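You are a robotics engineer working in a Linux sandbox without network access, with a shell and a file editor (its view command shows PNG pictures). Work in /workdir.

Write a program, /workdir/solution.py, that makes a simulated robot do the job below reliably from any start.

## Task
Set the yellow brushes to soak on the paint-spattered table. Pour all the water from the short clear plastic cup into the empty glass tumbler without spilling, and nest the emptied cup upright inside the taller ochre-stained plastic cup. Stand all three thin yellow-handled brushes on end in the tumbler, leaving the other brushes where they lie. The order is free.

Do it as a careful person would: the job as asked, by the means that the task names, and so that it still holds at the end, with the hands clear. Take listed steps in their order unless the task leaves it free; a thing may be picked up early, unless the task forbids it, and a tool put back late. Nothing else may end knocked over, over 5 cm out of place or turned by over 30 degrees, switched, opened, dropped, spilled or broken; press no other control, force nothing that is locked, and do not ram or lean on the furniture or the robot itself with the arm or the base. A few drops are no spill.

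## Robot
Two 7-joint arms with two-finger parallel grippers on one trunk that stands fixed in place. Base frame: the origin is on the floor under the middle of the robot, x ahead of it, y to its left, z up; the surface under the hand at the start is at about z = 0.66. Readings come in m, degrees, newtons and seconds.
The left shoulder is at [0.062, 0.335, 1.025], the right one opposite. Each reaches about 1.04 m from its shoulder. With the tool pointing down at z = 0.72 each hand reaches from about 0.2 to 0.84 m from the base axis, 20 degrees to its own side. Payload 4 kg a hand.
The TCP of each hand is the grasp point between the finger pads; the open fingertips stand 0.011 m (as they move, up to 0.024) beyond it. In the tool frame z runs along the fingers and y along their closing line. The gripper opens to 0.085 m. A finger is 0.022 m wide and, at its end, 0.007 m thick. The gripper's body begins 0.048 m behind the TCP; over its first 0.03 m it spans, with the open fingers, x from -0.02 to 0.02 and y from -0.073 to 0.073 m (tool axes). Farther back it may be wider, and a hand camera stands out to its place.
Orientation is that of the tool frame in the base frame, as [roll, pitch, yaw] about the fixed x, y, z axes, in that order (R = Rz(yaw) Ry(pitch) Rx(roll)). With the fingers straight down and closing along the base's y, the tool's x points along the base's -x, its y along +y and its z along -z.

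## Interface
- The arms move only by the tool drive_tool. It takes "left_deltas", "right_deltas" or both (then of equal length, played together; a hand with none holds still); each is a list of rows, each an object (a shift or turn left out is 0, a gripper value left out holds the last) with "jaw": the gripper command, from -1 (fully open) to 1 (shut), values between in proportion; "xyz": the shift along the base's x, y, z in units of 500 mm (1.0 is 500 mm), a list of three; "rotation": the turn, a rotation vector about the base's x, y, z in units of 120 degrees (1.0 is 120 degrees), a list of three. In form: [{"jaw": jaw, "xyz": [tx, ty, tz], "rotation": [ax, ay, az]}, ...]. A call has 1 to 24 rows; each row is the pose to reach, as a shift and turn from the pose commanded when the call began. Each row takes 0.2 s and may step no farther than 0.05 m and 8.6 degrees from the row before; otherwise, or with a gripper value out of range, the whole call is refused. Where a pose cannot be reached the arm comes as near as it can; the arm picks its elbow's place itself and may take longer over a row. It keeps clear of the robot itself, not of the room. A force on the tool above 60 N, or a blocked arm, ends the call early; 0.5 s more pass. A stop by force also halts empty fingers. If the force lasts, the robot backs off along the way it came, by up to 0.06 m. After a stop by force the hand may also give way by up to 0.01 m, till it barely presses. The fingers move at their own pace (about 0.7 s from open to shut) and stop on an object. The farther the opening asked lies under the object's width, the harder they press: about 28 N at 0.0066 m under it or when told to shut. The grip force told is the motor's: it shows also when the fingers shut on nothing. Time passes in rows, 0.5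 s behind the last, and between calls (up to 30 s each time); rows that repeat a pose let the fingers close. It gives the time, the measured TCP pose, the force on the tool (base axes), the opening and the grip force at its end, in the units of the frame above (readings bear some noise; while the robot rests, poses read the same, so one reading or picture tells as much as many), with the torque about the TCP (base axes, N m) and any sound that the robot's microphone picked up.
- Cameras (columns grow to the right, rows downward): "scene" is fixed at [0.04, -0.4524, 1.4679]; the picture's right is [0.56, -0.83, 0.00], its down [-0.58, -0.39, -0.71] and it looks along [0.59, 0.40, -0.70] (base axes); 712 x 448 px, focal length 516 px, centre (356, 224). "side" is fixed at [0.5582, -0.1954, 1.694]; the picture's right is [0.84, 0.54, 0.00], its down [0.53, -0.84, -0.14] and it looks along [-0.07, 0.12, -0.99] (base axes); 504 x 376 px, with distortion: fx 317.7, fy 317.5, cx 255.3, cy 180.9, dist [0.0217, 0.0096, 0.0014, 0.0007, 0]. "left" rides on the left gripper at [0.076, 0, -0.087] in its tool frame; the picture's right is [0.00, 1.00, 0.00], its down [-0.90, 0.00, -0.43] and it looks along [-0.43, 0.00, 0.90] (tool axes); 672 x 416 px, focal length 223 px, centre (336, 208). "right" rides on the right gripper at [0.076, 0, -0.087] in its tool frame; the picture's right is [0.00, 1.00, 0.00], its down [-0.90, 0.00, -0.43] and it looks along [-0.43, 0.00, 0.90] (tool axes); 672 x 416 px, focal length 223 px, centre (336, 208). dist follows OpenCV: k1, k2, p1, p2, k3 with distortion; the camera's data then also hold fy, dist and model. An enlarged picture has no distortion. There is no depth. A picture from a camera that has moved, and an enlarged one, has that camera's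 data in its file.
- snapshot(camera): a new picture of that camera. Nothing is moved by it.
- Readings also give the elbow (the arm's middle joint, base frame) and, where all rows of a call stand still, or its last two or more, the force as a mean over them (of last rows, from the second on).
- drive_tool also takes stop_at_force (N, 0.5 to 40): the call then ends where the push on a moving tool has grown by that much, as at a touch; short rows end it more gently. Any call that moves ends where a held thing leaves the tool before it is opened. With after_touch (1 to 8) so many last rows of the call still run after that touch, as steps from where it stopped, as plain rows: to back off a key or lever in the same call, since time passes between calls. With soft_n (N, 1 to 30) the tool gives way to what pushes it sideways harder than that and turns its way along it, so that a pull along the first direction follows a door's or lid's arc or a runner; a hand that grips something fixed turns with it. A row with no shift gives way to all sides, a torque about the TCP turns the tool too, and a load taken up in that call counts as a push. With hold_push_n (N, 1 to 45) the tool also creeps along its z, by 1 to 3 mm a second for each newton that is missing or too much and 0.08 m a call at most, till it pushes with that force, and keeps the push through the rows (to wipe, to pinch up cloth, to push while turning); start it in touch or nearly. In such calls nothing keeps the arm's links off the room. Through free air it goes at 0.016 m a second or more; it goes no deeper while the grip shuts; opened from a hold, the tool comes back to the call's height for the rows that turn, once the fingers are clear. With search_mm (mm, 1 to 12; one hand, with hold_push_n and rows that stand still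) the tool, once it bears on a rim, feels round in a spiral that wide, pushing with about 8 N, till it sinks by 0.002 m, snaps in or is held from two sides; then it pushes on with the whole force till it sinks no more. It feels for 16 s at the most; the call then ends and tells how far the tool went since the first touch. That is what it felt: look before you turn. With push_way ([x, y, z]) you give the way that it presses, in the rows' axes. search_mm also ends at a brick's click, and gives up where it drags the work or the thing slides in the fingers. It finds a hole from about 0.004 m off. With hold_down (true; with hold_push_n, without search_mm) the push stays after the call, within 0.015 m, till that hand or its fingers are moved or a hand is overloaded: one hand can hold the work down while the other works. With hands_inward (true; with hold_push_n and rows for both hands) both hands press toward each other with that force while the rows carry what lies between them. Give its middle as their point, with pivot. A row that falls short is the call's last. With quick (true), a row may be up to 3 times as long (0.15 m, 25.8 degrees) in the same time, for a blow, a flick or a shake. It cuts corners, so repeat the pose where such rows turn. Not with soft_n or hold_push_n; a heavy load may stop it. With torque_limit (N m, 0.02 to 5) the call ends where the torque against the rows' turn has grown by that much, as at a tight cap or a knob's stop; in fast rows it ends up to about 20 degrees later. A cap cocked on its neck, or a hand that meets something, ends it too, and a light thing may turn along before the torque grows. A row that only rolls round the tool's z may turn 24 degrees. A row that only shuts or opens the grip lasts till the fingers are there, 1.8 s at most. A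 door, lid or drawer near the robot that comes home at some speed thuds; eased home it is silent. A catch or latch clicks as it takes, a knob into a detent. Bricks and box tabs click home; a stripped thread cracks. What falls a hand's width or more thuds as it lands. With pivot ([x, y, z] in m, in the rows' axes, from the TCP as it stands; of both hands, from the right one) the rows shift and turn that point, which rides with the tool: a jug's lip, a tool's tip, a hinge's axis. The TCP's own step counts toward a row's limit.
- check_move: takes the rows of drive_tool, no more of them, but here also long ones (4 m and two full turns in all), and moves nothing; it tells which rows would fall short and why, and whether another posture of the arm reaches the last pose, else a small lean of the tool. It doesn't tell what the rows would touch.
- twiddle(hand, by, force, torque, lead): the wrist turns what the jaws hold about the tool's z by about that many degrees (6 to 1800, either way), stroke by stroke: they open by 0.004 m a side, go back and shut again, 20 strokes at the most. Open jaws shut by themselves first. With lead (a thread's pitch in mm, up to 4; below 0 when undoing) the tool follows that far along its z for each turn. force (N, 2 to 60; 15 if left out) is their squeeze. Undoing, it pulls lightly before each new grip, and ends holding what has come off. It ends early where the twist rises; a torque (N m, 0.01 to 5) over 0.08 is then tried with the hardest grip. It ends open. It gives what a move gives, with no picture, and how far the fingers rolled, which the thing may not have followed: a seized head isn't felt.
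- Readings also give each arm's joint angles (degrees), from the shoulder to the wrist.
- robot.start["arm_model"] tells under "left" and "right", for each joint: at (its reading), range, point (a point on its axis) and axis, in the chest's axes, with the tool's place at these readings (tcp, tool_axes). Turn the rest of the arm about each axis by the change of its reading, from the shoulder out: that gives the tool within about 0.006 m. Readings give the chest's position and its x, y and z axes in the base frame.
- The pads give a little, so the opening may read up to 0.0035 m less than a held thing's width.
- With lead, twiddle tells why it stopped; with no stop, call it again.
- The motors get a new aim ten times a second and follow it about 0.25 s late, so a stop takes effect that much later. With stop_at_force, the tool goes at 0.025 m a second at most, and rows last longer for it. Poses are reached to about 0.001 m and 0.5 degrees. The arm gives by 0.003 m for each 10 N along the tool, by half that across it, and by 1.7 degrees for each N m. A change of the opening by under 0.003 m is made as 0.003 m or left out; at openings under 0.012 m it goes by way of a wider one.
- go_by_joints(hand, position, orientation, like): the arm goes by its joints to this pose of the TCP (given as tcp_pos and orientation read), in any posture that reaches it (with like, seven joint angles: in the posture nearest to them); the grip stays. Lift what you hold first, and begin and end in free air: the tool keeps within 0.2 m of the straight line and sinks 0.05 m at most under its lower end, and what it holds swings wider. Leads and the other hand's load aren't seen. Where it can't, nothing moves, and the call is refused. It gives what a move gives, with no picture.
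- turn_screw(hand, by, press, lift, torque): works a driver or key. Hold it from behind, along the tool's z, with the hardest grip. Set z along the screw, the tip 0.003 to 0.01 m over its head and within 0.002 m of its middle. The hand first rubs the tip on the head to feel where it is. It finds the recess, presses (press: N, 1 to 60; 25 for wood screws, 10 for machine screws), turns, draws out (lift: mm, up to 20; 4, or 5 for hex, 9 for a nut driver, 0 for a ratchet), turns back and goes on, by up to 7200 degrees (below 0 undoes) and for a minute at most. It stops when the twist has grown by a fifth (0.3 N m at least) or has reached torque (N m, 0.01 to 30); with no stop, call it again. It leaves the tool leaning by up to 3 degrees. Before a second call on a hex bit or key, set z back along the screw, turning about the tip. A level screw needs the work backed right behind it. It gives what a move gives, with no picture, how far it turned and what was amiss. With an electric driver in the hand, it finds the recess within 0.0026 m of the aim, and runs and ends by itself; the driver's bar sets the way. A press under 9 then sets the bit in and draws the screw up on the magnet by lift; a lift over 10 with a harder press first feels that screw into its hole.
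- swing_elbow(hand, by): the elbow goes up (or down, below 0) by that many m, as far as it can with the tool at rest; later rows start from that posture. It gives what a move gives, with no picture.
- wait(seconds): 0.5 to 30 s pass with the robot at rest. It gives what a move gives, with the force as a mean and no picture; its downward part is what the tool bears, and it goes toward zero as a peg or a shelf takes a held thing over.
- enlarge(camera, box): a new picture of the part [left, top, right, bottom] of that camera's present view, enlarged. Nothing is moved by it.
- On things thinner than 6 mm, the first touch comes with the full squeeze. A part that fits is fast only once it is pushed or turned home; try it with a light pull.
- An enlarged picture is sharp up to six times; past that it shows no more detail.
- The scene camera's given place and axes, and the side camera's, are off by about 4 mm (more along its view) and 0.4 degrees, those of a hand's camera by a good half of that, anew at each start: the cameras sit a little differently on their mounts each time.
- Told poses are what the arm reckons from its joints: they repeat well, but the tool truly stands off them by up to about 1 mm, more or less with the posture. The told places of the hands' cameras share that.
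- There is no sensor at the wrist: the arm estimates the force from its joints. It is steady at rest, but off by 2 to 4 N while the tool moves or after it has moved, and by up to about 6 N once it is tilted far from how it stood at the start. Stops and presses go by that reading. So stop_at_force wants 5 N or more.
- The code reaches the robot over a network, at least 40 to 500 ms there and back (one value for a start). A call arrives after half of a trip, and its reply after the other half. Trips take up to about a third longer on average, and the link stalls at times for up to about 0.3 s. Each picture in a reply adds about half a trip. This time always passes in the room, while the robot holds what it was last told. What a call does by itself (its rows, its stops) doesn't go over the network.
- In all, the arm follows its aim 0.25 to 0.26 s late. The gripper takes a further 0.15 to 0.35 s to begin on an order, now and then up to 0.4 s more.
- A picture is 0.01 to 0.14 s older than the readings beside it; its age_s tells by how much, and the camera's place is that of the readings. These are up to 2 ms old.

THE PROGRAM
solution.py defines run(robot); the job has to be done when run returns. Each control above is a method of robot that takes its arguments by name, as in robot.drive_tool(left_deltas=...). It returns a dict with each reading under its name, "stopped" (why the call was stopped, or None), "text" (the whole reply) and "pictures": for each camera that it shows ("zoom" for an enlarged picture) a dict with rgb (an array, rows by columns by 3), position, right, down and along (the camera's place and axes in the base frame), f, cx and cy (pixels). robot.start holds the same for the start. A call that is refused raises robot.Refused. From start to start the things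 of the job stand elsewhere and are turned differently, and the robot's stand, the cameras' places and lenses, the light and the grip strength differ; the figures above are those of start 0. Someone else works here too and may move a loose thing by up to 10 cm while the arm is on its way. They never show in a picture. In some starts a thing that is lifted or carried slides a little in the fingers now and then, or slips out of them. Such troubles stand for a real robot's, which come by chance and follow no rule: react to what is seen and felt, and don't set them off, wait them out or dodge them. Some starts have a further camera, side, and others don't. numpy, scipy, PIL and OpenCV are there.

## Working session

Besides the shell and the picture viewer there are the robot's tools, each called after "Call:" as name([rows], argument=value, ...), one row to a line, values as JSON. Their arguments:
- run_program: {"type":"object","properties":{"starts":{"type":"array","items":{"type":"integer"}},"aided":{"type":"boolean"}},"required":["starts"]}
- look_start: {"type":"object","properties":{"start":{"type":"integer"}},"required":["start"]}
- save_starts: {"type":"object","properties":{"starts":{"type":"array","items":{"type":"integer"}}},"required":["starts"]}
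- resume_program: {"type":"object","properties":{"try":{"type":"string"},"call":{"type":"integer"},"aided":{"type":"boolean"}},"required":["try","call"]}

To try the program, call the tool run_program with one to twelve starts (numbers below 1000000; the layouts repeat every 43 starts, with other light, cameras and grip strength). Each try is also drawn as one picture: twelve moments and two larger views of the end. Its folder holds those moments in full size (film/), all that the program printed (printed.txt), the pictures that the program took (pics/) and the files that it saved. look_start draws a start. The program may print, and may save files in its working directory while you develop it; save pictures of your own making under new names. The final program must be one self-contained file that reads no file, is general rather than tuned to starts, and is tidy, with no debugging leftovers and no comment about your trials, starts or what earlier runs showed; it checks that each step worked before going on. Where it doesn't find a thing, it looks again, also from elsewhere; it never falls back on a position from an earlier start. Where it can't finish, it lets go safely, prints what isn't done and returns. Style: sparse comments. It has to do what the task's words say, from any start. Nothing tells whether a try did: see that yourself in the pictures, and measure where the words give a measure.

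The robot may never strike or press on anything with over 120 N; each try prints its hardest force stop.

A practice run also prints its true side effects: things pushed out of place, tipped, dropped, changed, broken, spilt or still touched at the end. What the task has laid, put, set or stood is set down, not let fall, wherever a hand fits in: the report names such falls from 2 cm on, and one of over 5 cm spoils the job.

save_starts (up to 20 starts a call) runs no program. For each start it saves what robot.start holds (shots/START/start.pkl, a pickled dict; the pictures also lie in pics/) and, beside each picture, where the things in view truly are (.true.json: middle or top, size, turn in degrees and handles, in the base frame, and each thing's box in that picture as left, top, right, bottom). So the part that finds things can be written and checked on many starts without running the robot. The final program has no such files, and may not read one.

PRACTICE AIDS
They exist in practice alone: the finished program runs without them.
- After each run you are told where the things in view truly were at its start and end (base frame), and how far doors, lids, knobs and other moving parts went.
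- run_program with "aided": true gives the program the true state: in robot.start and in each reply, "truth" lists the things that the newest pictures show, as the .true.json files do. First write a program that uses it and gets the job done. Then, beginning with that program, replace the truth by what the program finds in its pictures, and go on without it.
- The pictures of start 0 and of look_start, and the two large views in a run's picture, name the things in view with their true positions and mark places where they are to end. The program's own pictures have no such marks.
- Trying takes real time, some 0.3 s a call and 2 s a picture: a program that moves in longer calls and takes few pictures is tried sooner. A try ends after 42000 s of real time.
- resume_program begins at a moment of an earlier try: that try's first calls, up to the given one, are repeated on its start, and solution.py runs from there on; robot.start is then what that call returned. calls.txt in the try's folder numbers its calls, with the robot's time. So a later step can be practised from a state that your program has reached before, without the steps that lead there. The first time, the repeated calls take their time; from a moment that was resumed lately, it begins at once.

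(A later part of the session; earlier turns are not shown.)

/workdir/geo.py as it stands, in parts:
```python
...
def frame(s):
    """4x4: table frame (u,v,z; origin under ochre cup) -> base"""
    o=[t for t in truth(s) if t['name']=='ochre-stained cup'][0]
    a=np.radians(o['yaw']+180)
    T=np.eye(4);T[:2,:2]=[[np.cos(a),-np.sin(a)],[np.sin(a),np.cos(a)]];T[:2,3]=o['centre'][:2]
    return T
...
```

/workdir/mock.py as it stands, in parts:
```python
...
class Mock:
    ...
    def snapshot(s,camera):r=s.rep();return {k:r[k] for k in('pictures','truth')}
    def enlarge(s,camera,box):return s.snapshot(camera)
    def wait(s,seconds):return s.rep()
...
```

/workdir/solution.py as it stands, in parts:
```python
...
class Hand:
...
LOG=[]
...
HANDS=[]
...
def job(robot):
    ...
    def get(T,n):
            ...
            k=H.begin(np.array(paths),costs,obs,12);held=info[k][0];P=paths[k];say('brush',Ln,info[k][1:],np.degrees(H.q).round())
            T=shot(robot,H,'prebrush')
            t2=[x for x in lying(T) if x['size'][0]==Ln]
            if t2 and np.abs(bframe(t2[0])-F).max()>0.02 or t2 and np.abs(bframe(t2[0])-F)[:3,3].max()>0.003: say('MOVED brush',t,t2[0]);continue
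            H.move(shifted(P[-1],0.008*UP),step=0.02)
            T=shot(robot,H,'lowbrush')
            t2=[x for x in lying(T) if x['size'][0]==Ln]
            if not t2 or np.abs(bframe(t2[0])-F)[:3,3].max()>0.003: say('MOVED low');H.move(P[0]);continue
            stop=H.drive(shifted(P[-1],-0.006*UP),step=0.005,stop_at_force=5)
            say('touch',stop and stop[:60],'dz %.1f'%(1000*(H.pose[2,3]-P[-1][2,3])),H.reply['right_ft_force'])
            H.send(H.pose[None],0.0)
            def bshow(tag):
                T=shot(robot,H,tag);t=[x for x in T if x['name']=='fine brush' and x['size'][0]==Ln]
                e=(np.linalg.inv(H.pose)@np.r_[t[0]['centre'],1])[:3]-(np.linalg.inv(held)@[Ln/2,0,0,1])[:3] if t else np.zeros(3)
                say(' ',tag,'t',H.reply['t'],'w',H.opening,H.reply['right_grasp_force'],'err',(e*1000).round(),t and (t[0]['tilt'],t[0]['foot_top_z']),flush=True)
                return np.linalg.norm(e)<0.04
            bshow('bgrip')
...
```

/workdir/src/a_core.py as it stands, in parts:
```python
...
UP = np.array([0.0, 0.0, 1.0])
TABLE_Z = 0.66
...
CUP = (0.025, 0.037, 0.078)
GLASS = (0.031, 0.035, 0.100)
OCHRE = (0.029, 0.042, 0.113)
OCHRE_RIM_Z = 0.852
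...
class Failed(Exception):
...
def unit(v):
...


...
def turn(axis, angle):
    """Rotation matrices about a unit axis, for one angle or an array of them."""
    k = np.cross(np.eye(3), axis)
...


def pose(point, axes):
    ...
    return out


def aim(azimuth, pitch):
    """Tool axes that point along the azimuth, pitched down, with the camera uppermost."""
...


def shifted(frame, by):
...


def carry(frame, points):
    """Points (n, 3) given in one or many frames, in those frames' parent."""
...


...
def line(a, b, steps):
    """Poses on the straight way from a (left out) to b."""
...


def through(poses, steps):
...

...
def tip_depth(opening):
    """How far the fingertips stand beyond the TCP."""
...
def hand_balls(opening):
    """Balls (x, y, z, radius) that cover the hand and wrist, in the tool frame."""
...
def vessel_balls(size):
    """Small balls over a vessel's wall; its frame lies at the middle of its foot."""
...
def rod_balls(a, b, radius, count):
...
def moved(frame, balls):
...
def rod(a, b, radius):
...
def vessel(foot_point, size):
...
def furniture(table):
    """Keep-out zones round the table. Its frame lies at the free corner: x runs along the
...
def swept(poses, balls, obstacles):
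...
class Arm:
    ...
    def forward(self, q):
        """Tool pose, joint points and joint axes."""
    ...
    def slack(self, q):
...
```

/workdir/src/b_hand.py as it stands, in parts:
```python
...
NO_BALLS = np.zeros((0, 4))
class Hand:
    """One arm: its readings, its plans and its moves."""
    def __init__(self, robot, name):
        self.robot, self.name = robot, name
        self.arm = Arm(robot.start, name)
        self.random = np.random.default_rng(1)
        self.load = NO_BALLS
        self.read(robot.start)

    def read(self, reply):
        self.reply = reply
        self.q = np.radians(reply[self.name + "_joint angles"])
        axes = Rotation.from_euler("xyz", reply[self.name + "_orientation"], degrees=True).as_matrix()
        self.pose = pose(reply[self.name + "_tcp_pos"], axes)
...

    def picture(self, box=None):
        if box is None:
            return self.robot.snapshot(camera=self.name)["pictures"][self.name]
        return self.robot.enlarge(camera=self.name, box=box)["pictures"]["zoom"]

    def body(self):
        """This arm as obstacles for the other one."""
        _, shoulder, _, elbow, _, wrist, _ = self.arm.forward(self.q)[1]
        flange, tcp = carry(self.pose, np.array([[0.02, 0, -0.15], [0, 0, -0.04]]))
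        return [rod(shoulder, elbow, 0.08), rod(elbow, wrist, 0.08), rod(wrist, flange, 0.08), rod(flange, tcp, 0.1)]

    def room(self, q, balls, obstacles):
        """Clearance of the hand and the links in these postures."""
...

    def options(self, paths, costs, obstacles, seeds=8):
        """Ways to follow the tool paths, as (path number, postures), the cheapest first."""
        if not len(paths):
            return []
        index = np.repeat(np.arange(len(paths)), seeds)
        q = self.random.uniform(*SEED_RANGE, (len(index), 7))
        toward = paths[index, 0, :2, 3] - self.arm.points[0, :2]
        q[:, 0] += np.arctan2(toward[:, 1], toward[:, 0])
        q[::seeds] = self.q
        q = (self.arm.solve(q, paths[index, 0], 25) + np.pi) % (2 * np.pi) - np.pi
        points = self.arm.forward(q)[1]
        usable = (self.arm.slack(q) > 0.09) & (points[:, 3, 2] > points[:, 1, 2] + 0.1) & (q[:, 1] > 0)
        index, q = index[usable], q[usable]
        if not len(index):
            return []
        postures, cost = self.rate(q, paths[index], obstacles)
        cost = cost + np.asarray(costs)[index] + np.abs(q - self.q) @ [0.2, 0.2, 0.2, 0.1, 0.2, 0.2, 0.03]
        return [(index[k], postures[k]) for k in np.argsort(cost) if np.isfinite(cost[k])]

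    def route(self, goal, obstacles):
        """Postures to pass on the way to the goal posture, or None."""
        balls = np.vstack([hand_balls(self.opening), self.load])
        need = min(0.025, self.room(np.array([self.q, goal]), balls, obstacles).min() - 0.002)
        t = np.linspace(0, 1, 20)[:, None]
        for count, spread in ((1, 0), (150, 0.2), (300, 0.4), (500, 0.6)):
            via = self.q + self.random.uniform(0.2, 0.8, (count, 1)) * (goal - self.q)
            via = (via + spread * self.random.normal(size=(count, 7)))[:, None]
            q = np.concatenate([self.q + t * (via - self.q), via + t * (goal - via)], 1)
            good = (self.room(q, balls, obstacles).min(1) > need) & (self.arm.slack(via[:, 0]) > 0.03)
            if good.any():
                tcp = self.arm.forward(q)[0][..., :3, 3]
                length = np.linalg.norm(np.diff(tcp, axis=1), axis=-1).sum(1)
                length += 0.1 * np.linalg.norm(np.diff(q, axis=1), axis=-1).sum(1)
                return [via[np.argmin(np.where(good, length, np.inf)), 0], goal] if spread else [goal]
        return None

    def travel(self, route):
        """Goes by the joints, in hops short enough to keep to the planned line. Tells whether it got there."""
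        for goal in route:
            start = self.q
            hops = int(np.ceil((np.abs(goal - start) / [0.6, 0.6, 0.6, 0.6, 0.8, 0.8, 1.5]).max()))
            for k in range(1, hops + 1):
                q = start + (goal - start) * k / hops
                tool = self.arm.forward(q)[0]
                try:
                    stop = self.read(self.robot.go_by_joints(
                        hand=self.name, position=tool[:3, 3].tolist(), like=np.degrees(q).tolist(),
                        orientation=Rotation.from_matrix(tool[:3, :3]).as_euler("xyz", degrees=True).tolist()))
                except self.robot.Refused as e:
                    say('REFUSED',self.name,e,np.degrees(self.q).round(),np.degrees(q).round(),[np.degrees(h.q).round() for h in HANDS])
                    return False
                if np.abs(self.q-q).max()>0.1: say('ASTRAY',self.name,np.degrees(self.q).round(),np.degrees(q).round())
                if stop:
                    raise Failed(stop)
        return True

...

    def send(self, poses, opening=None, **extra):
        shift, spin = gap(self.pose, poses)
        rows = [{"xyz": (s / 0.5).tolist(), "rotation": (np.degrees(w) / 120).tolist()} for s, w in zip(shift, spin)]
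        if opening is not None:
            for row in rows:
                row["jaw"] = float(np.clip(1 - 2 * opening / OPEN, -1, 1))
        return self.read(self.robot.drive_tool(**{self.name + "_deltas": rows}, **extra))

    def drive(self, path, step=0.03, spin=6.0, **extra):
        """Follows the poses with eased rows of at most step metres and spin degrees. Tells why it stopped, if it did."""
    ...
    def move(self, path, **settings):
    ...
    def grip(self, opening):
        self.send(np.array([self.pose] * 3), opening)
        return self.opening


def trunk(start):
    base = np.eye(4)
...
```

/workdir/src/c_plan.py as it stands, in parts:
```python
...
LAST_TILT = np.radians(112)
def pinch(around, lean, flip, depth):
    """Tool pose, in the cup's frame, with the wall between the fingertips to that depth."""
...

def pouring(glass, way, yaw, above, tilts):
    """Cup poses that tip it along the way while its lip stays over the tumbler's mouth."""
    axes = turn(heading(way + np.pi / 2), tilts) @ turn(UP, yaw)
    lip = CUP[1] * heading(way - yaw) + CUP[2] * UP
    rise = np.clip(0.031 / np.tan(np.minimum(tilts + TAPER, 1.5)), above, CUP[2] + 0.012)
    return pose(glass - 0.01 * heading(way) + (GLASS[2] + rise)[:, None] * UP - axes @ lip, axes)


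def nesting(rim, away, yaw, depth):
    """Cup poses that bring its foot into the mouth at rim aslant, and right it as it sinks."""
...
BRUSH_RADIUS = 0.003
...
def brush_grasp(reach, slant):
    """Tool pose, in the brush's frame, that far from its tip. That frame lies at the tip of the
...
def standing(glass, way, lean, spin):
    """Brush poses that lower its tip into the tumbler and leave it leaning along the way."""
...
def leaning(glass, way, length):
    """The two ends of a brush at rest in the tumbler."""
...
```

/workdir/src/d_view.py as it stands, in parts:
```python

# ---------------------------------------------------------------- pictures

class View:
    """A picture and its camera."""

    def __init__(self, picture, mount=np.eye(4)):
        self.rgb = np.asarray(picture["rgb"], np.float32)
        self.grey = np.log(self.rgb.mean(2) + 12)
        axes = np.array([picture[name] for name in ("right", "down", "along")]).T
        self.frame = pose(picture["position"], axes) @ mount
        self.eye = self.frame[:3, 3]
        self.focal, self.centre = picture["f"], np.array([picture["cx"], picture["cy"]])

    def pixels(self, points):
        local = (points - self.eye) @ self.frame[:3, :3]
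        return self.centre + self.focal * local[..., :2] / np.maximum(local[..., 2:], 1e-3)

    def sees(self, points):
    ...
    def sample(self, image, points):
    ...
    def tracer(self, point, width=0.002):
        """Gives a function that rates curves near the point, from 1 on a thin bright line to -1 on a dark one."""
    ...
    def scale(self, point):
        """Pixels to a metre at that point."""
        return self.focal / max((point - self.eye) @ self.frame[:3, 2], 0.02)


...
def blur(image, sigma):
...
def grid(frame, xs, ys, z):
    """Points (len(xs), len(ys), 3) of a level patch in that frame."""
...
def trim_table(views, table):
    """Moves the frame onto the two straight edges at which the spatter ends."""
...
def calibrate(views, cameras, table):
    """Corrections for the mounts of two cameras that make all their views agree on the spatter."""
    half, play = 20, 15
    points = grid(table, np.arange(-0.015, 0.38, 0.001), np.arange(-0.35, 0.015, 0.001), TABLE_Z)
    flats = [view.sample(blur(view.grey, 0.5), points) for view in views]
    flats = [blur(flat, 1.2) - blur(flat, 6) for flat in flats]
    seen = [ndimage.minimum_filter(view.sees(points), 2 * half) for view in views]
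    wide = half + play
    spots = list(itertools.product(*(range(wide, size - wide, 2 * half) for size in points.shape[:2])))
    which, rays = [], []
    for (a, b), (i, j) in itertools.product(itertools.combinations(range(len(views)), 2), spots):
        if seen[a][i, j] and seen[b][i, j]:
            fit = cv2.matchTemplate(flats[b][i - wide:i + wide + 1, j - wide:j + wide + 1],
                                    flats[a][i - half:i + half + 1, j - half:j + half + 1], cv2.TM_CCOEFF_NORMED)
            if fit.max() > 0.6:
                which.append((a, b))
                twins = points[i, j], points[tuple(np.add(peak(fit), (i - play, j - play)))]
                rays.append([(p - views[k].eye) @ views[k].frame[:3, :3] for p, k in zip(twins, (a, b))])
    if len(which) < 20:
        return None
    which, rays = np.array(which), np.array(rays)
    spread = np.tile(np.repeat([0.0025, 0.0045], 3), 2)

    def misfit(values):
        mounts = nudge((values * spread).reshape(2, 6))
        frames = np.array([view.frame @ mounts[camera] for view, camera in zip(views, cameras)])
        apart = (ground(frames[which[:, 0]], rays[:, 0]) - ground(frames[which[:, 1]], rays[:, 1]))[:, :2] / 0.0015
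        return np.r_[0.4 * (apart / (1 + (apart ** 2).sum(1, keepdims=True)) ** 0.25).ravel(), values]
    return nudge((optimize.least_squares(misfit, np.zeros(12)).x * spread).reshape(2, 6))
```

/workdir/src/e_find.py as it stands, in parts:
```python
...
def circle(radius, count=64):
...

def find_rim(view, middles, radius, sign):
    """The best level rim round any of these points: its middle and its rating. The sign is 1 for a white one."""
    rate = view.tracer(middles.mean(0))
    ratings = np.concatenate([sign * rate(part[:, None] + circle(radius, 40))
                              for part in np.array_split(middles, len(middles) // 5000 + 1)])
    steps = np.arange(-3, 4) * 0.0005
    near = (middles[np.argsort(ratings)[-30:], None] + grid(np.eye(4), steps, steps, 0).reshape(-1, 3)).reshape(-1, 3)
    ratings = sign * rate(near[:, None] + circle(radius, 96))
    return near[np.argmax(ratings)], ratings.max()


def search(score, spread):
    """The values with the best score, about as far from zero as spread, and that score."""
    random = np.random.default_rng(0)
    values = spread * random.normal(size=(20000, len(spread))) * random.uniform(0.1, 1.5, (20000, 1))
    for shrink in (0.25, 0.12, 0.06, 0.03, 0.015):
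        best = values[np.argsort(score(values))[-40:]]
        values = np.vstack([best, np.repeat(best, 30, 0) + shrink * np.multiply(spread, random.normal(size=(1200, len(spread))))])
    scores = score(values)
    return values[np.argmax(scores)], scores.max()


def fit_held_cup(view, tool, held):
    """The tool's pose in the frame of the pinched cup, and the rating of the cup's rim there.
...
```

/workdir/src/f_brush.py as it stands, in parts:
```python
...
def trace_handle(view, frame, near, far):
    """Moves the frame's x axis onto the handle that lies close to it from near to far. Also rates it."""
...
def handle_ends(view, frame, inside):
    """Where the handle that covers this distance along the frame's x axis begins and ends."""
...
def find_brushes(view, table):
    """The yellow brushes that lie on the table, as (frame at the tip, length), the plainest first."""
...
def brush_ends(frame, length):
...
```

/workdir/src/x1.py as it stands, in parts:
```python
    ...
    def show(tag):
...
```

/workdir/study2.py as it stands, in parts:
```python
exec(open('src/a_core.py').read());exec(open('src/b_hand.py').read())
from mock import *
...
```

```bash
cd /workdir && python3 - <<'E'
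# ---- hand
s=open('src/b_hand.py').read()
s=s.replace('''        self.read(robot.start)

    def read''','''        self.read(robot.start)
        self.plain = View(robot.start["pictures"][name])
        self.lens = np.linalg.inv(self.pose) @ self.plain.frame
        self.mount, self.white = np.eye(4), np.ones(3)

    def read''')
a=s.index("    def picture(self");b=s.index("    def body(self)")
s=s[:a]+'''    def look(self, points, zoom=4):
        """A view of these points, put together from enlarged pictures."""
        full = np.array(self.plain.grey.shape[::-1])
        tile = full // zoom
        pixels = self.plain.pixels(carry(self.plain.frame @ np.linalg.inv(self.pose @ self.lens), points))
        low, high = np.clip([pixels.min(0), pixels.max(0)], 0, full)
        counts = np.clip(np.ceil((high - low) / tile), 1, zoom).astype(int)
        corner = np.clip((low + high - counts * tile) / 2, 0, full - counts * tile).astype(int)
        rows = [[self.robot.enlarge(camera=self.name, box=(np.tile(corner + tile * (i, j), 2) + [0, 0, *tile]).tolist())
                 ["pictures"]["zoom"] for i in range(counts[0])] for j in range(counts[1])]
        rgb = np.vstack([np.hstack([picture["rgb"] for picture in row]) for row in rows])
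        return View({**rows[0][0], "rgb": rgb}, self.mount, self.white)

'''+s[b:]
s=s.replace('''        need = min(0.025, self.room(np.array([self.q, goal]), balls, obstacles).min() - 0.002)
''','''        ends = self.room(np.array([self.q, goal]), balls, obstacles) - 0.002
''').replace('''((1, 0), (150, 0.2), (300, 0.4), (500, 0.6))''','''((1, 0), (150, 0.2), (300, 0.4), (500, 0.6))''').replace('''            good = (self.room(q, balls, obstacles).min(1) > need) & (self.arm.slack(via[:, 0]) > 0.03)
            if good.any():
                tcp = self.arm.forward(q)[0][..., :3, 3]
''','''            tcp = self.arm.forward(q)[0][..., :3, 3]
            away = np.linalg.norm(tcp[:, :, None] - tcp[:, None, [0, -1]], axis=-1)
            need = np.minimum(0.03, (ends + 0.2 * away).min(-1))
            good = (self.room(q, balls, obstacles) > need).all(1) & (self.arm.slack(via[:, 0]) > 0.03)
            if good.any():
''')
s=s.replace('''                except self.robot.Refused as e:
                    say('REFUSED',self.name,e,np.degrees(self.q).round(),np.degrees(q).round(),[np.degrees(h.q).round() for h in HANDS])
                    return False
                if np.abs(self.q-q).max()>0.1: say('ASTRAY',self.name,np.degrees(self.q).round(),np.degrees(q).round())
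''','''                except self.robot.Refused:
                    return False
''')
s=s.replace('''    def send(self''','''    def gaze(self, eyes, costs, target, obstacles):
        """Takes the camera to one of these places, with the target clear of the fingers in its picture."""
        sight = self.lens @ pose(np.zeros(3), turn([1, 0, 0], 0.36))
        rolls = turn(UP, np.radians(range(0, 360, 30)))
        poses = np.concatenate([pose(eye, aim(np.arctan2(y, x), -np.arcsin(z)) @ rolls) @ np.linalg.inv(sight)
                                for eye, (x, y, z) in zip(eyes, unit(target - eyes))])
        free = swept(poses, hand_balls(self.opening), obstacles) > 0.02
        self.begin(poses[free, None], np.repeat(costs, len(rolls))[free], obstacles)

    def send(self''')
s=s.replace("self.begin(poses[free, None]","self.begin(poses[free, None]").replace("    def options(self, paths, costs, obstacles, seeds=8):\n","    def options(self, paths, costs, obstacles, seeds):\n")
s=s.replace("        index = np.repeat(np.arange(len(paths)), seeds)","        paths, index = np.array(paths), np.repeat(np.arange(len(paths)), seeds)")
open('src/b_hand.py','w').write(s)
# ---- view
s=open('src/d_view.py').read()
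s=s.replace('''    """A picture and its camera."""

    def __init__(self, picture, mount=np.eye(4)):
        self.rgb = np.asarray(picture["rgb"], np.float32)
''','''    """A picture and its camera. White is the mean colour of the table top, as that camera sees it."""

    def __init__(self, picture, mount=np.eye(4), white=None):
        self.rgb, self.white = np.asarray(picture["rgb"], np.float32), white
''').replace('''        self.eye = self.frame[:3, 3]
''','').replace('''    def pixels(self, points):
        local = (points - self.eye) @ self.frame[:3, :3]
''','''    def local(self, points):
        return (points - self.frame[:3, 3]) @ self.frame[:3, :3]

    def pixels(self, points):
        local = self.local(points)
''').replace("max((point - self.eye) @ self.frame[:3, 2], 0.02)","max(self.local(point)[2], 0.02)").replace("[(p - views[k].eye) @ views[k].frame[:3, :3] for p, k in zip(twins, (a, b))]","[views[k].local(p) for p, k in zip(twins, (a, b))]")
open('src/d_view.py','w').write(s)
# ---- find
s=open('src/e_find.py').read()
a=s.index("def find_rim");b=s.index("def search")
s=s[:a]+'''def rim_rater(view, near, size):
    """Gives a function that rates places for the foot of a plastic cup, by its white rim."""
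    rate = view.tracer(near + size[2] * UP)
    return lambda feet: rate(feet[:, None] + circle(size[1] - 0.001) + (size[2] - 0.0005) * UP)


def tumbler_rater(view, near, size):
    """The same for the tumbler: a dark rim, and a body that is hazier than the spatter round it."""
    foot, rim, height = size
    rate = view.tracer(near + height * UP)
    kernel = np.ones((round(0.002 * view.scale(near + height / 2 * UP)) | 1,) * 2, np.uint8)
    darkest = blur(cv2.erode(blur(view.grey, 0.7), kernel), 0.7)
    side, arc = np.linspace(0.05, 0.95, 16), np.linspace(-1.4, 1.4, 12)
    angles = np.r_[np.full(16, np.pi / 2), np.full(16, -np.pi / 2), arc, arc + np.pi]
    shares = np.r_[side, side, np.full(12, 0.02), np.ones(12)]

    def outline(frames, grown):
        radii = foot + shares * (rim - foot) + grown - 0.0015
        return view.sample(darkest, carry(frames, np.c_[radii * np.cos(angles), radii * np.sin(angles), shares * height]))

    def rate_feet(feet):
        x, y, _ = (view.frame[:3, 3] - feet).T
        frames = pose(feet, turn(UP, np.arctan2(y, x)))
        haze = [np.tanh((outline(frames, -by) - outline(frames, by)) / 0.3).mean(1) for by in (0.002, 0.004)]
        return np.mean(haze, 0) - rate(feet[:, None] + circle(rim - 0.0015, 48) + height * UP)
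    return rate_feet


def around(point, reach, step=0.002):
    steps = np.arange(-round(reach / step), round(reach / step) + 1) * step
    return point + grid(np.eye(4), steps, steps, 0).reshape(-1, 3)


def best_place(raters, places):
    """The place at or close to one of these with the best mean rating, and that rating."""
    for step in (0.0007, 0.0002):
        parts = np.array_split(places, len(places) // 4000 + 1)
        ratings = np.mean([np.concatenate([rate(part) for part in parts]) for rate in raters], axis=0)
        best = places[np.argsort(ratings)[-30:]]
        places = np.concatenate([around(place, 2 * step, step) for place in best])
    return best[-1], ratings.max()


'''+s[b:]
s=s.replace('''    for step in (0.0007, 0.0002):
        parts = np.array_split(places, len(places) // 4000 + 1)
        ratings = np.mean([np.concatenate([rate(part) for part in parts]) for rate in raters], axis=0)
        best = places[np.argsort(ratings)[-30:]]
        places = np.concatenate([around(place, 2 * step, step) for place in best])
    return best[-1], ratings.max()
''','''    def rate(feet):
        return np.mean([rater(feet) for rater in raters], axis=0)
    ratings = np.concatenate([rate(part) for part in np.array_split(places, len(places) // 4000 + 1)])
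    places = np.concatenate([around(place, 0.0015, 0.0005) for place in places[np.argsort(ratings)[-30:]]])
    ratings = rate(places)
    return places[np.argmax(ratings)], ratings.max()
''')
open('src/e_find.py','w').write(s)
E
cat > src/g_job.py <<'E'


# ---------------------------------------------------------------- the job

SIZES = {"cup": CUP, "tumbler": GLASS, "ochre cup": OCHRE}
RATERS = {"cup": (rim_rater, 0.36), "tumbler": (tumbler_rater, 0.7), "ochre cup": (rim_rater, 0.36)}
BRUSHES = 3
CUP_OPENING, BRUSH_OPENING = 0.024, 0.02
# Camera places and their targets, in the table's frame.
OVERHEAD = [(0.17, -0.15, 1.11), (0.25, -0.1, 1.05), (0.1, -0.2, 1.05)], (0.18, -0.15, TABLE_Z)
ASLANT = [(0.08, -0.14, 0.98), (0.2, 0.03, 0.98), (0.12, -0.24, 1.0)], (0.32, -0.18, 0.7)
SHELF = [(0.18, -0.27, 1.08), (0.13, -0.29, 1.05), (0.24, -0.25, 1.05)], (0.21, -0.4, 0.8)


class Job:
    """The right hand does the work, and the left one watches it from the front of the table."""

    def __init__(self, robot):
        self.robot = robot
        self.hand, self.watcher = Hand(robot, "right"), Hand(robot, "left")
        self.table = None
        self.places = {}  # feet of the vessels that stand
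        self.standing = []  # (way, length) of the brushes in the tumbler
        self.held = None  # the tool's pose in the frame of what it holds
        self.trail = []  # tool poses on the way that the held thing came
        self.sunk = 0.0
        self.poured = self.nested = self.soaking = False

    # ------------------------------------------------------------ seeing

    def at(self, *points):
        return carry(self.table, np.array(points, float))

    def block(self, xs, ys, zs):
        return self.at(*itertools.product(xs, ys, zs))

    def across(self, degrees):
        """Angles in the base frame, from angles to the table's front edge."""
        return np.arctan2(self.table[1, 0], self.table[0, 0]) + np.radians(degrees)

    def obstacles(self, ignored=None):
        return (furniture(self.table) + trunk(self.robot.start) + self.watcher.body()
                + [vessel(place, SIZES[name]) for name, place in self.places.items() if name != ignored]
                + [rod(*leaning(self.places["tumbler"], *brush), 0.012) for brush in self.standing])

    def viewpoints(self, eyes, target):
        """Takes the hand's camera to each of the places that it can reach."""
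        for eye in eyes:
            try:
                self.hand.gaze(self.at(eye), [0], self.at(target)[0], self.obstacles())
            except Failed:
                continue
            yield

    def find_table(self):
        hands = self.watcher, self.hand
        views = [hand.plain for hand in hands]
        for shift in ((0, 0, 0.1), (-0.1, 0, 0), (0.2, 0, 0), None):
            table = find_table(views)
            if table is not None:
                self.table = trim_table(views, table)
                return
            if shift is not None:
                for hand in hands:
                    hand.move(shifted(hand.pose, shift))
                views = [View(self.robot.snapshot(camera=hand.name)["pictures"][hand.name]) for hand in hands]
        raise Failed("the table wasn't found")

    def post_watcher(self):
        target = self.at((0.31, -0.17, 0.8))[0]
        angles = np.array(list(itertools.product(range(-130, -89, 10), range(45, 66, 5))))
        eyes = np.array([target - 0.6 * aim(self.across(a), np.radians(b))[:, 2] for a, b in angles])
        costs = 0.02 * np.abs(angles[:, 0] + 110) + 0.08 * angles[:, 1]
        self.watcher.gaze(eyes, costs, target, furniture(self.table) + trunk(self.robot.start) + self.hand.body())

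    def settle_cameras(self):
        """Looks at the spatter from several sides, to learn each camera's true mount and colour cast."""
        hand = self.hand
        top = self.block((0, 0.38), (-0.33, 0), [TABLE_Z])
        views, cameras = [self.watcher.look(top), self.watcher.plain, hand.plain], [0, 0, 1]
        for places in (ASLANT, OVERHEAD):
            for _ in itertools.islice(self.viewpoints(*places), 1):
                views.append(hand.look(top, 2))
        route = hand.route(hand.q - np.eye(7)[6] * np.copysign(2.6, hand.q[6]), self.obstacles())
        if route and hand.travel(route):
            views.append(hand.look(top, 2))
        cameras += [1] * (len(views) - len(cameras))
        mounts = calibrate(views, cameras, self.table)
        if mounts is None:
            raise Failed("the table's spatter wasn't seen")
        for view, camera in zip(views, cameras):
            view.frame = view.frame @ mounts[camera]
        self.table = trim_table(views[3:], self.table)
        patch = grid(self.table, np.arange(0.02, 0.28, 0.002), np.arange(-0.28, -0.02, 0.002), TABLE_Z)
        for each, mount, view in zip((self.watcher, hand), mounts, (views[0], views[-1])):
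            each.mount, each.white = mount, view.sample(view.rgb, patch)[view.sees(patch)].mean(0)

    def raters(self, name, near, reach, hands):
        size = SIZES[name]
        span = np.vstack([near + circle(reach + size[1], 12) + z * UP for z in (0, size[2])])
        return [RATERS[name][0](hand.look(span, 4 if hand is self.watcher else 2), near, size) for hand in hands]

    def vacant(self, name, places):
        """Those of the places at which no other vessel stands."""
        for other, place in self.places.items():
            if other != name:
                places = places[np.linalg.norm(places - place, axis=1) > 0.06]
        return places

    def locate(self, name):
        shelved = name == "ochre cup"
        near = self.at((0.21, -0.4, OCHRE_RIM_Z - OCHRE[2]) if shelved else (0.3, -0.18, TABLE_Z))[0]
        hands = [self.hand] if shelved else [self.hand, self.watcher]
        for _ in self.viewpoints(*(SHELF if shelved else ASLANT)):
            place, rating = best_place(self.raters(name, near, 0.13, hands), self.vacant(name, around(near, 0.15)))
            if rating > RATERS[name][1]:
                self.places[name] = place
                return place
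        raise Failed(f"the {name} wasn't found")

    def has_moved(self, name, hands):
        """Looks whether the vessel is plainly somewhere else by now, and notes where."""
        old = self.places[name]
        raters = self.raters(name, old, 0.1, hands)
        _, still = best_place(raters, around(old, 0.004))
        place, rating = best_place(raters, self.vacant(name, around(old, 0.11)))
        if rating > max(still + 0.12, RATERS[name][1]):
            self.places[name] = place
        return self.places[name] is not old

    # ------------------------------------------------------------ holding

    def advance(self, poses, **settings):
        self.hand.move(poses, **settings)
        self.trail.extend(poses)

    def let_go(self):
        self.hand.grip(BRUSH_OPENING)
        self.hand.load, self.held, self.trail, self.sunk = NO_BALLS, None, [], 0.0

    def put_back(self):
        """Takes what the hand holds back the way it came, sets it down and draws away."""
        hand, back = self.hand, np.array(self.trail[::-1])
        if not self.trail:
            return
        if hand.opening > 0.0015:
            if np.abs(back[0] - hand.pose).max() > 0.1:
                hand.begin([back], [0], self.obstacles())
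            down = shifted(back[-1], self.sunk * UP)
            hand.move([p for p in back if p[2, 3] > down[2, 3] + 0.005] + [shifted(down, 0.005 * UP)], step=0.015)
            hand.drive(down, step=0.005, stop_at_force=6)
        self.let_go()
        hand.move(shifted(hand.pose, -0.06 * hand.pose[:3, 2]), step=0.015)

    def persist(self, step, tries):
        for left in reversed(range(tries)):
            try:
                return step()
            except Failed as failure:
                self.put_back()
                if not left:
                    raise
                print("Trying again:", failure)

    # ------------------------------------------------------------ the cup

    def pours(self, held, cup):
        """Ways to pour the cup from this pose on, as (tool path, cost, way, yaw)."""
        obstacles, fingers, wall = self.obstacles("cup"), hand_balls(0.006), vessel_balls(CUP)
        gripped = np.arctan2(held[1, 3], held[0, 3])
        for way, yaw in itertools.product(self.across(range(0, 360, 30)), np.radians(range(-150, 151, 30))):
            if np.cos(gripped + yaw - way) > 0.2:
                continue
            cups = pouring(self.places["tumbler"], way, yaw, np.linspace(0, LAST_TILT, 9))
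            for least, poses in ((0.008, cups), (0.003, np.concatenate([line(cup, cups[0], 5), cups[1:]]))):
                free = min(swept(poses @ held, fingers, obstacles).min(), swept(poses, wall, obstacles).min() + 0.003)
                if free < least:
                    break
            else:
                yield poses @ held, 0.2 * abs(yaw) - 40 * min(free, 0.02), way, yaw

    def lifts(self, cup):
        """Cup poses that raise it clear of the tumbler and the card."""
        obstacles = self.obstacles("cup")[1:]
        ways = [through([cup, shifted(cup, 0.025 * UP), shifted(cup, 0.115 * UP + self.table[:3, :2] @ by)], 3)
                for by in itertools.product((0, -0.02, 0.02), (0.03, 0.015, 0))]
        return max(ways, key=lambda cups: min(swept(cups, vessel_balls(CUP), obstacles).min(), 0.012))[1:]

    def pick_cup(self):
        hand = self.hand
        cup = pose(self.locate("cup"), np.eye(3))
        obstacles, lifts = self.obstacles("cup"), self.lifts(cup)
        paths, costs, grasps = [], [], []
        for angle, lean, flip in itertools.product(self.across(range(0, 360, 15)), np.radians([-32, 32]), (0, 1)):
            held = pinch(angle, lean, flip, 0.02)
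            if held[2, 0] > 0:
                continue
            down = through([shifted(cup @ held, -0.066 * held[:3, 2]), cup @ held], 2)
            free = min(swept(down, hand_balls(CUP_OPENING), obstacles).min(), swept(lifts @ held, hand_balls(0.006), obstacles).min())
            if free > 0.004:
                for path, cost, _, _ in self.pours(held, lifts[-1]):
                    paths.append(np.concatenate([down, lifts @ held, path]))
                    costs.append(cost - 40 * min(free, 0.02))
                    grasps.append(held)
        hand.grip(CUP_OPENING)
        best = hand.begin(paths, costs, self.obstacles(), 4)
        path = paths[best]
        for k in (1, 2):
            _, rating = best_place(self.raters("cup", cup[:3, 3], 0.01, [hand]), around(cup[:3, 3], 0.004))
            if rating < 0.25 or self.has_moved("tumbler", [self.watcher]) or hand.drive(path[k], step=0.015):
                hand.move(path[0])
                raise Failed("the cup or the tumbler isn't where it was")
        self.pinched = self.held = grasps[best]
        self.trail = [path[2]]
        del self.places["cup"]
        hand.shut()
        self.check_cup()
        for part in (path[3:6], path[6:9]):
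            self.advance(part, step=0.012)
            self.check_cup()

    def check_cup(self):
        """Sees how the cup sits in the fingers. It may have slid a little, but mustn't hang by its bead."""
        hand = self.hand
        if hand.opening < 0.0015:
            raise Failed("the cup isn't in the fingers")
        rim = carry(hand.pose @ np.linalg.inv(self.pinched), circle(CUP[1] + 0.012, 12) + CUP[2] * UP)
        held, rating = fit_held_cup(hand.look(rim, 2), hand.pose, self.pinched)
        if rating > 0.33:
            self.held = held
        hand.load = moved(np.linalg.inv(self.held), vessel_balls(CUP))
        self.sunk = np.clip(fingertips(self.held) - fingertips(self.pinched), 0, 0.02)
        if hand.opening < 0.0042 or self.sunk > 0.011 or rating < 0.25:
            raise Failed("the cup has slipped")

    def bring_cup_over(self):
        hand = self.hand
        while True:
            options = list(self.pours(self.held, hand.pose @ np.linalg.inv(self.held)))
            costs = np.array([option[1] for option in options])
            if options:
                paths = np.array([option[0] for option in options])
                costs += hand.rate(np.tile(hand.q, (len(paths), 1)), paths, self.obstacles())[1]
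            if not np.isfinite(costs).any():
                raise Failed("no way to pour from here")
            path, _, way, yaw = options[np.argmin(costs)]
            self.advance(path[:5], step=0.015)
            self.check_cup()
            if not self.has_moved("tumbler", [self.watcher]):
                return pouring(self.places["tumbler"], way, yaw, np.linspace(0, LAST_TILT, 29))

    def pour(self):
        hand, cups, reached = self.hand, self.bring_cup_over(), 0
        try:
            for stage in range(7, len(cups), 7):
                hand.move(cups[reached + 1:stage + 1] @ self.held, spin=3)
                reached = stage
                self.check_cup()
            if (hand.pose @ np.linalg.inv(self.held))[2, 2] > np.cos(LAST_TILT - 0.2):
                raise Failed("the cup didn't tip far enough")
            self.robot.wait(seconds=1.5)
            self.poured = True
        finally:
            hand.move(cups[reached::-1] @ self.held)

    def nest(self):
        hand = self.hand
        self.check_cup()

        def way_in(yaw):
            return nesting(self.places["ochre cup"] + OCHRE[2] * UP, self.across(90), yaw, fingertips(self.held) - 0.002)
        obstacles, options = self.obstacles("ochre cup"), []
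        for yaw in np.radians(range(0, 360, 5)):
            cups = way_in(yaw)
            free = min(swept(cups @ self.held, hand_balls(0.006), obstacles).min(), swept(cups, vessel_balls(CUP), obstacles).min() + 0.004)
            if free > 0:
                options.append((cups @ self.held, -200 * min(free, 0.02), yaw))
        yaw = options[hand.begin([o[0] for o in options], [o[1] for o in options], self.obstacles())][2]
        self.check_cup()
        if self.has_moved("ochre cup", [hand, self.watcher]):
            return self.nest()
        try:
            for part, step in ((slice(0, 3), 0.02), (slice(2, 5), 0.008), (slice(5, None), 0.008)):
                hand.move(way_in(yaw)[part] @ self.held, step=step, spin=3)
                if part.stop:
                    self.check_cup()
        except Failed:
            hand.move(way_in(yaw)[2::-1] @ self.held, step=0.015)
            raise
        self.let_go()
        clear = shifted(hand.pose, -0.04 * hand.pose[:3, 2])
        hand.move([clear, shifted(clear, 0.06 * self.table[:3, 1] - 0.02 * clear[:3, 2])], step=0.02)

    def sees_nested(self):
        """Whether the short cup's rim lies level, just inside the ochre cup's."""
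        foot = self.places["ochre cup"]
        places = np.concatenate([around(foot + (OCHRE[2] - CUP[2] - below) * UP, 0.012) for below in np.arange(-0.004, 0.018, 0.002)])
        for _ in self.viewpoints(*SHELF):
            if best_place(self.raters("cup", places.mean(0), 0.02, [self.hand]), places)[1] > 0.4:
                return True
        return False

    def empty_and_nest(self):
        self.pick_cup()
        if not self.poured:
            self.pour()
        self.nest()

    def do_cup(self):
        self.locate("ochre cup")
        self.persist(self.empty_and_nest, 5)
        self.nested = self.sees_nested()

    # ------------------------------------------------------------ the brushes

    def survey(self):
        """The yellow brushes that lie on the table. If some are missing, it looks from elsewhere too."""
        lying = []
        for _ in self.viewpoints(*OVERHEAD):
            self.overview = self.hand.look(self.block((-0.02, 0.4), (-0.33, 0.02), [TABLE_Z]))
            lying = max(lying, find_brushes(self.overview, self.table), key=len)
            if len(lying) + len(self.standing) >= BRUSHES:
                break
        self.has_moved("tumbler", [self.watcher])
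        return lying

    def confirm_brush(self, frame, length, reach):
        """The brush's frame as the hand sees it from close above, or None if it doesn't lie there."""
        view = self.hand.look(grid(frame, np.array([reach, length + 0.02]), np.array([-0.02, 0.02]), 0).reshape(-1, 3), 2)
        frame, rating = trace_handle(view, frame, reach - 0.03, length - 0.005)
        return frame if rating > 0.55 and abs(handle_ends(view, frame, reach)[1] - length) < 0.015 else None

    def pick_brush(self, lying):
        hand, options = self.hand, []
        for brush in lying:
            frame, length = brush
            obstacles = self.obstacles()[1:] + [rod(*brush_ends(*other), BRUSH_RADIUS) for other in lying if other is not brush]
            for reach, slant in itertools.product(np.arange(max(0.125, length - 0.095), length - 0.015, 0.015), np.radians([0, -12, 12])):
                grasp = frame @ brush_grasp(reach, slant)
                path = through([shifted(grasp, 0.09 * UP), grasp], 3)
                free = swept(path, hand_balls(BRUSH_OPENING), obstacles).min()
                if free > 0.001:
                    options.append((path, 10 * (abs(slant) + reach) - 100 * min(free, 0.012) - 150 * length, brush, reach, slant))
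        if abs(hand.opening - BRUSH_OPENING) > 0.003:
            hand.grip(BRUSH_OPENING)
        path, _, (frame, length), reach, slant = options[hand.begin([o[0] for o in options], [o[1] for o in options], self.obstacles(), 12)]
        held = brush_grasp(reach, slant)
        for height, settings in ((0.008, {"step": 0.02}), (-0.006, {"step": 0.005, "stop_at_force": 5})):
            frame = self.confirm_brush(frame, length, reach)
            if frame is None:
                hand.move(path[0])
                raise Failed("a brush isn't where it was")
            hand.drive(shifted(frame @ held, height * UP), **settings)
        self.held, self.trail = held, [hand.pose]
        hand.load = moved(np.linalg.inv(held), rod_balls([0, 0, 0], [length, 0, 0], 0.008, 12))
        hand.shut()
        self.check_brush()
        self.advance(shifted(hand.pose, 0.09 * UP)[None], step=0.02)
        self.check_brush()
        return length

    def check_brush(self):
        if not 0.0025 < self.hand.opening < 0.0075:
            raise Failed("the fingers don't hold one brush")

    def stand_brush(self, length):
        hand, tumbler, obstacles, options = self.hand, self.places["tumbler"], self.obstacles(), []
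        lean = np.radians(14 if self.standing else 22)
        for way, spin in itertools.product(self.across(range(-110, 91, 10)), np.radians(range(-40, 41, 20))):
            if all(abs(way - taken) > np.radians(28) for taken, _ in self.standing):
                path = standing(tumbler, way, lean, spin) @ self.held
                path = np.concatenate([path, shifted(path[-1:], 0.01 * UP - 0.05 * path[-1, :3, 2])])
                free = swept(path, hand_balls(BRUSH_OPENING), obstacles).min()
                if free > 0.004:
                    options.append((path, abs(way - self.across(-10)) + abs(spin) - 100 * min(free, 0.015), way))
        path, _, way = options[hand.begin([o[0] for o in options], [o[1] for o in options], obstacles, 4)]
        self.check_brush()
        if self.has_moved("tumbler", [self.watcher]):
            return self.stand_brush(length)
        stop = hand.drive(path[1:5], step=0.015)
        if stop and hand.opening > 0.0025:
            hand.move(path[0], step=0.015)
            raise Failed(stop)
        self.let_go()
        hand.move(shifted(hand.pose, path[5, :3, 3] - path[4, :3, 3]), step=0.015)
        self.standing.append((way, length))

    def next_brush(self):
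        lying = self.survey()
        del self.standing[:max(0, len(lying) + len(self.standing) - BRUSHES)]
        if lying:
            self.stand_brush(self.pick_brush(lying))
        return bool(lying)

    def do_brushes(self):
        for _ in range(2 * BRUSHES):
            if not self.persist(self.next_brush, 5):
                self.soaking = len(self.standing) == BRUSHES
                return

    def prepare(self):
        self.find_table()
        self.post_watcher()
        self.settle_cameras()
        self.locate("cup")
        self.locate("tumbler")


def run(robot):
    job = Job(robot)
    for step in (job.prepare, job.do_cup, job.do_brushes):
        try:
            step()
        except (Failed, robot.Refused) as failure:
            print("Stopped:", failure)
            if step == job.prepare or job.trail:
                break
    for done, part in ((job.poured, "pouring the water"), (job.nested, "nesting the cup"), (job.soaking, "standing the brushes")):
        print("Done:" if done else "Not done:", part)
E
python3 - <<'E'
s=open('/workdir/src/c_plan.py').read()
s=s.replace("def pouring(glass, way, yaw, above, tilts):","def pouring(glass, way, yaw, tilts):").replace("1.5)), above, CUP[2]","1.5)), 0.02, CUP[2]")
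s=s.replace('''def pouring(''','''def fingertips(held):
    """How high over the cup's foot the fingers end."""
    return carry(held, np.array([[x, 0, tip_depth(0.005)] for x in (-0.011, 0.011)]))[:, 2].min()


def pouring(''')
open('/workdir/src/c_plan.py','w').write(s)
s=open('/workdir/src/b_hand.py').read()
s=s.replace('''        self.send(np.array([self.pose] * 3), opening)
        return self.opening
''','''        self.send(np.array([self.pose] * 3), opening)

    def shut(self):
        self.send(self.pose[None], 0.0)
''')
open('/workdir/src/b_hand.py','w').write(s)
E
cat > src/z_dev.py <<'E'


import pickle,sys,traceback,time as _time
TXT=[];LOG=[];ST={'n':0,'truth':[],'job':None}
def say(*a): TXT.append(('%.0f '%max(ST['job'].hand.reply['t'],ST['job'].watcher.reply['t']) if ST['job'] else '')+' '.join(str(x) for x in a).replace('np.float64',''))
def _things(r):
    t=r.get('truth',[]); return t['things'] if isinstance(t,dict) else t
def _stack():
    f=sys._getframe(2);o=[]
    while f:
        if f.f_code.co_name in vars(Job) :o.append(f.f_code.co_name)
        f=f.f_back
    return [x for x in o if x not in('raters','persist')]
class _Robot:
    def __init__(s,r):s.r=r;s.start=r.start;s.Refused=r.Refused
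    def __getattr__(s,n):
        def call(**k):
            try:r=getattr(s.r,n)(**k)
            except s.Refused as e: say('REFUSED',n,str(e)[:150]);raise
            if r.get('pictures'):ST['truth']+=[t for t in _things(r) if t not in ST['truth']]
            if n=='enlarge':ST['tiles'].append(r['pictures']['zoom'])
            if r.get('stopped') and 'stop_at_force' not in k:say('STOP',n,r['stopped'][:120])
            return r
        return call
_look=Hand.look
def look(self,points,zoom=4):
    ST['truth']=[];ST['tiles']=[];v=_look(self,points,zoom);j=ST['job']
    drift=max(np.abs(np.array(t['position'])-ST['tiles'][0]['position']).max() for t in ST['tiles'])
    if drift>0.0004:say('DRIFT',drift)
    LOG.append(dict(tag=_stack(),t=j.hand.reply['t'],hand=self.name,png=cv2.imencode('.png',v.rgb.astype(np.uint8))[1],frame=v.frame.copy(),focal=v.focal,centre=v.centre,white=v.white,truth=ST['truth'],pose=j.hand.pose,opening=j.hand.opening,table=j.table,places=dict(j.places),held=j.held,standing=list(j.standing),tiles=len(ST['tiles'])))
    return v
Hand.look=look
def _near(p,names):
    T=[t for e in LOG[-2:] for t in e['truth'] if t['name'] in names]
    return min([round(1000*float(np.linalg.norm(np.array(t['centre'][:2])-p[:2])),1) for t in T]+[999])
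def _wrap(name,show):
    f=globals()[name]
    def g(*a):
        r=f(*a);say(name,'<'.join(_stack()[:2]),show(r,*a));return r
    globals()[name]=g
_wrap('best_place',lambda r,ra,pl:'n%d q%.2f err %s'%(len(pl),r[1],_near(r[0],('plastic water cup','brush glass','ochre-stained cup'))))
_wrap('fit_held_cup',lambda r,v,tool,h:'q%.2f w%.4f sunk %.1f err %s'%(r[1],ST['job'].hand.opening,1000*(fingertips(r[0])-fingertips(h)),_near(carry(tool@np.linalg.inv(r[0]),0.039*UP[None])[0],('plastic water cup',))))
_wrap('find_brushes',lambda r,v,t:[(round(l,3),_near(F[:3,3]+l/2*F[:3,0],('fine brush',))) for F,l in r])
_cb=Job.confirm_brush
def cb(self,frame,length,reach):
    r=_cb(self,frame,length,reach);LOG[-1]['args']=(frame,length,reach);say('confirm %.3f %.3f'%(length,reach),r is not None and (1000*(np.linalg.inv(frame)@r@[reach,0,0,1])[1]).round(1));return r
cb.__name__='confirm_brush';Job.confirm_brush=cb
_init=Job.__init__
def init(self,robot):_init(self,robot);ST['job']=self
Job.__init__=init
_begin=Hand.begin
def begin(self,paths,costs,*a):
    t=_time.process_time();k=_begin(self,paths,costs,*a);say('begin',self.name,_stack()[:1],len(paths),'cost %.2f (min %.2f)'%(costs[k],min(costs)),np.degrees(self.q).round().astype(int).tolist(),'%.1fs'%(_time.process_time()-t));return k
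Hand.begin=begin
_print=print
def print(*a):say(*a);_print(*a)
_run=run
def run(robot):
    try:_run(_Robot(robot))
    except Exception as e: say(traceback.format_exc());_print('EXC',repr(e))
    pickle.dump(LOG,open('log.pkl','wb'));open('say.txt','w').write('\n'.join(TXT)+'\n')
E
cat > dev.sh <<'E'
#!/bin/bash
cd /workdir; ./mk.sh a_core.py d_view.py e_find.py f_brush.py b_hand.py c_plan.py g_job.py "$@"
E
chmod +x dev.sh; ./dev.sh z_dev.py; python3 -m pyflakes solution.py 2>&1 | head; grep -n "BRUSH_RADIUS =" solution.py
```

```text
python3.13: No module named pyflakes
765:BRUSH_RADIUS = 0.003
```

Call:
run_program(starts=[3], aided=true)

```text
start 3: the program ran to its end; ended at 415 s after 261 calls; force stops 0; side effects: spilled 13 ml or g; something was spilt; picture: runs/012_start3/film.png
truly, at the start (base frame, m): plastic water cup middle [0.622, -0.127, 0.699], turned -135.0 degrees; brush glass middle [0.544, -0.065, 0.71], turned -143.0 degrees; ochre-stained cup middle [0.675, -0.315, 0.796], turned -135.0 degrees; fine brush middle [0.392, -0.018, 0.663], turned 35.0 degrees; fine brush middle [0.407, -0.138, 0.663], turned -135.0 degrees; fine brush middle [0.453, -0.184, 0.663], turned -135.0 degrees; waterfall panel middle [0.536, -0.487, 1.274], turned -135.0 degrees; dark green pot lid middle [0.512, -0.402, 0.736], turned -137.0 degrees; round painted panel middle [0.434, -0.598, 0.82], turned -135.0 degrees; red ochre pot lid middle [0.554, -0.36, 0.736], turned -134.0 degrees; burnt umber pot lid middle [0.554, -0.444, 0.736], turned -134.0 degrees; fine brush middle [0.591, -0.347, 0.742], turned 50.0 degrees; pale lily slat middle [0.636, 0.296, 0.981], turned -45.0 degrees; square-headed lily slat middle [0.576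, 0.356, 0.982], turned -45.0 degrees; fine brush middle [0.601, -0.399, 0.742], turned 51.0 degrees; violet pot lid middle [0.596, -0.318, 0.736], turned -136.0 degrees
truly, at the end (base frame, m): plastic water cup middle [0.675, -0.315, 0.809], turned 90.0 degrees; brush glass middle [0.544, -0.065, 0.71], turned -143.0 degrees; ochre-stained cup middle [0.675, -0.315, 0.796], turned -135.0 degrees; fine brush middle [0.586, -0.062, 0.783], turned 175.0 degrees; fine brush middle [0.555, -0.042, 0.754], turned -129.0 degrees; fine brush middle [0.555, -0.056, 0.745], turned -137.0 degrees; square-headed lily slat middle [0.576, 0.356, 0.982], turned -45.0 degrees; pale lily slat middle [0.636, 0.296, 0.981], turned -45.0 degrees; fine brush middle [0.709, -0.181, 0.849], turned 32.0 degrees; coppered lily slat middle [0.518, 0.413, 0.979], turned -45.0 degrees; grape slat middle [0.699, 0.233, 0.98], turned -45.0 degrees; picture card middle [0.747, -0.156, 0.845], turned -135.0 degrees; water lily slat middle [0.462, 0.469, 0.979], turned -45.0 degrees; paint rag middle [0.558, 0.086, 0.678], its own corners [[0.489, 0.134, 0.658], [0.566, 0.02, 0.662], [0.615, 0.035, 0.664], [0.547, 0.151, 0.661]], 35% lying open; green earth pot lid middle [0.638, -0.276, 0.736], turned -133.0 degrees; violet pot lid middle [0.596, -0.318, 0.736], turned -136.0 degrees
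Trying again: stopped in row 10 (right hand): the held thing left the tool; the commanded pose is now the measured one
Trying again: no way to pour from here
Trying again: no way for the arm
Trying again: no way for the arm
Trying again: no way for the arm
Trying again: no way for the arm
Stopped: no way for the arm
Done: pouring the water
Done: nesting the cup
Not done: standing the brushes
```

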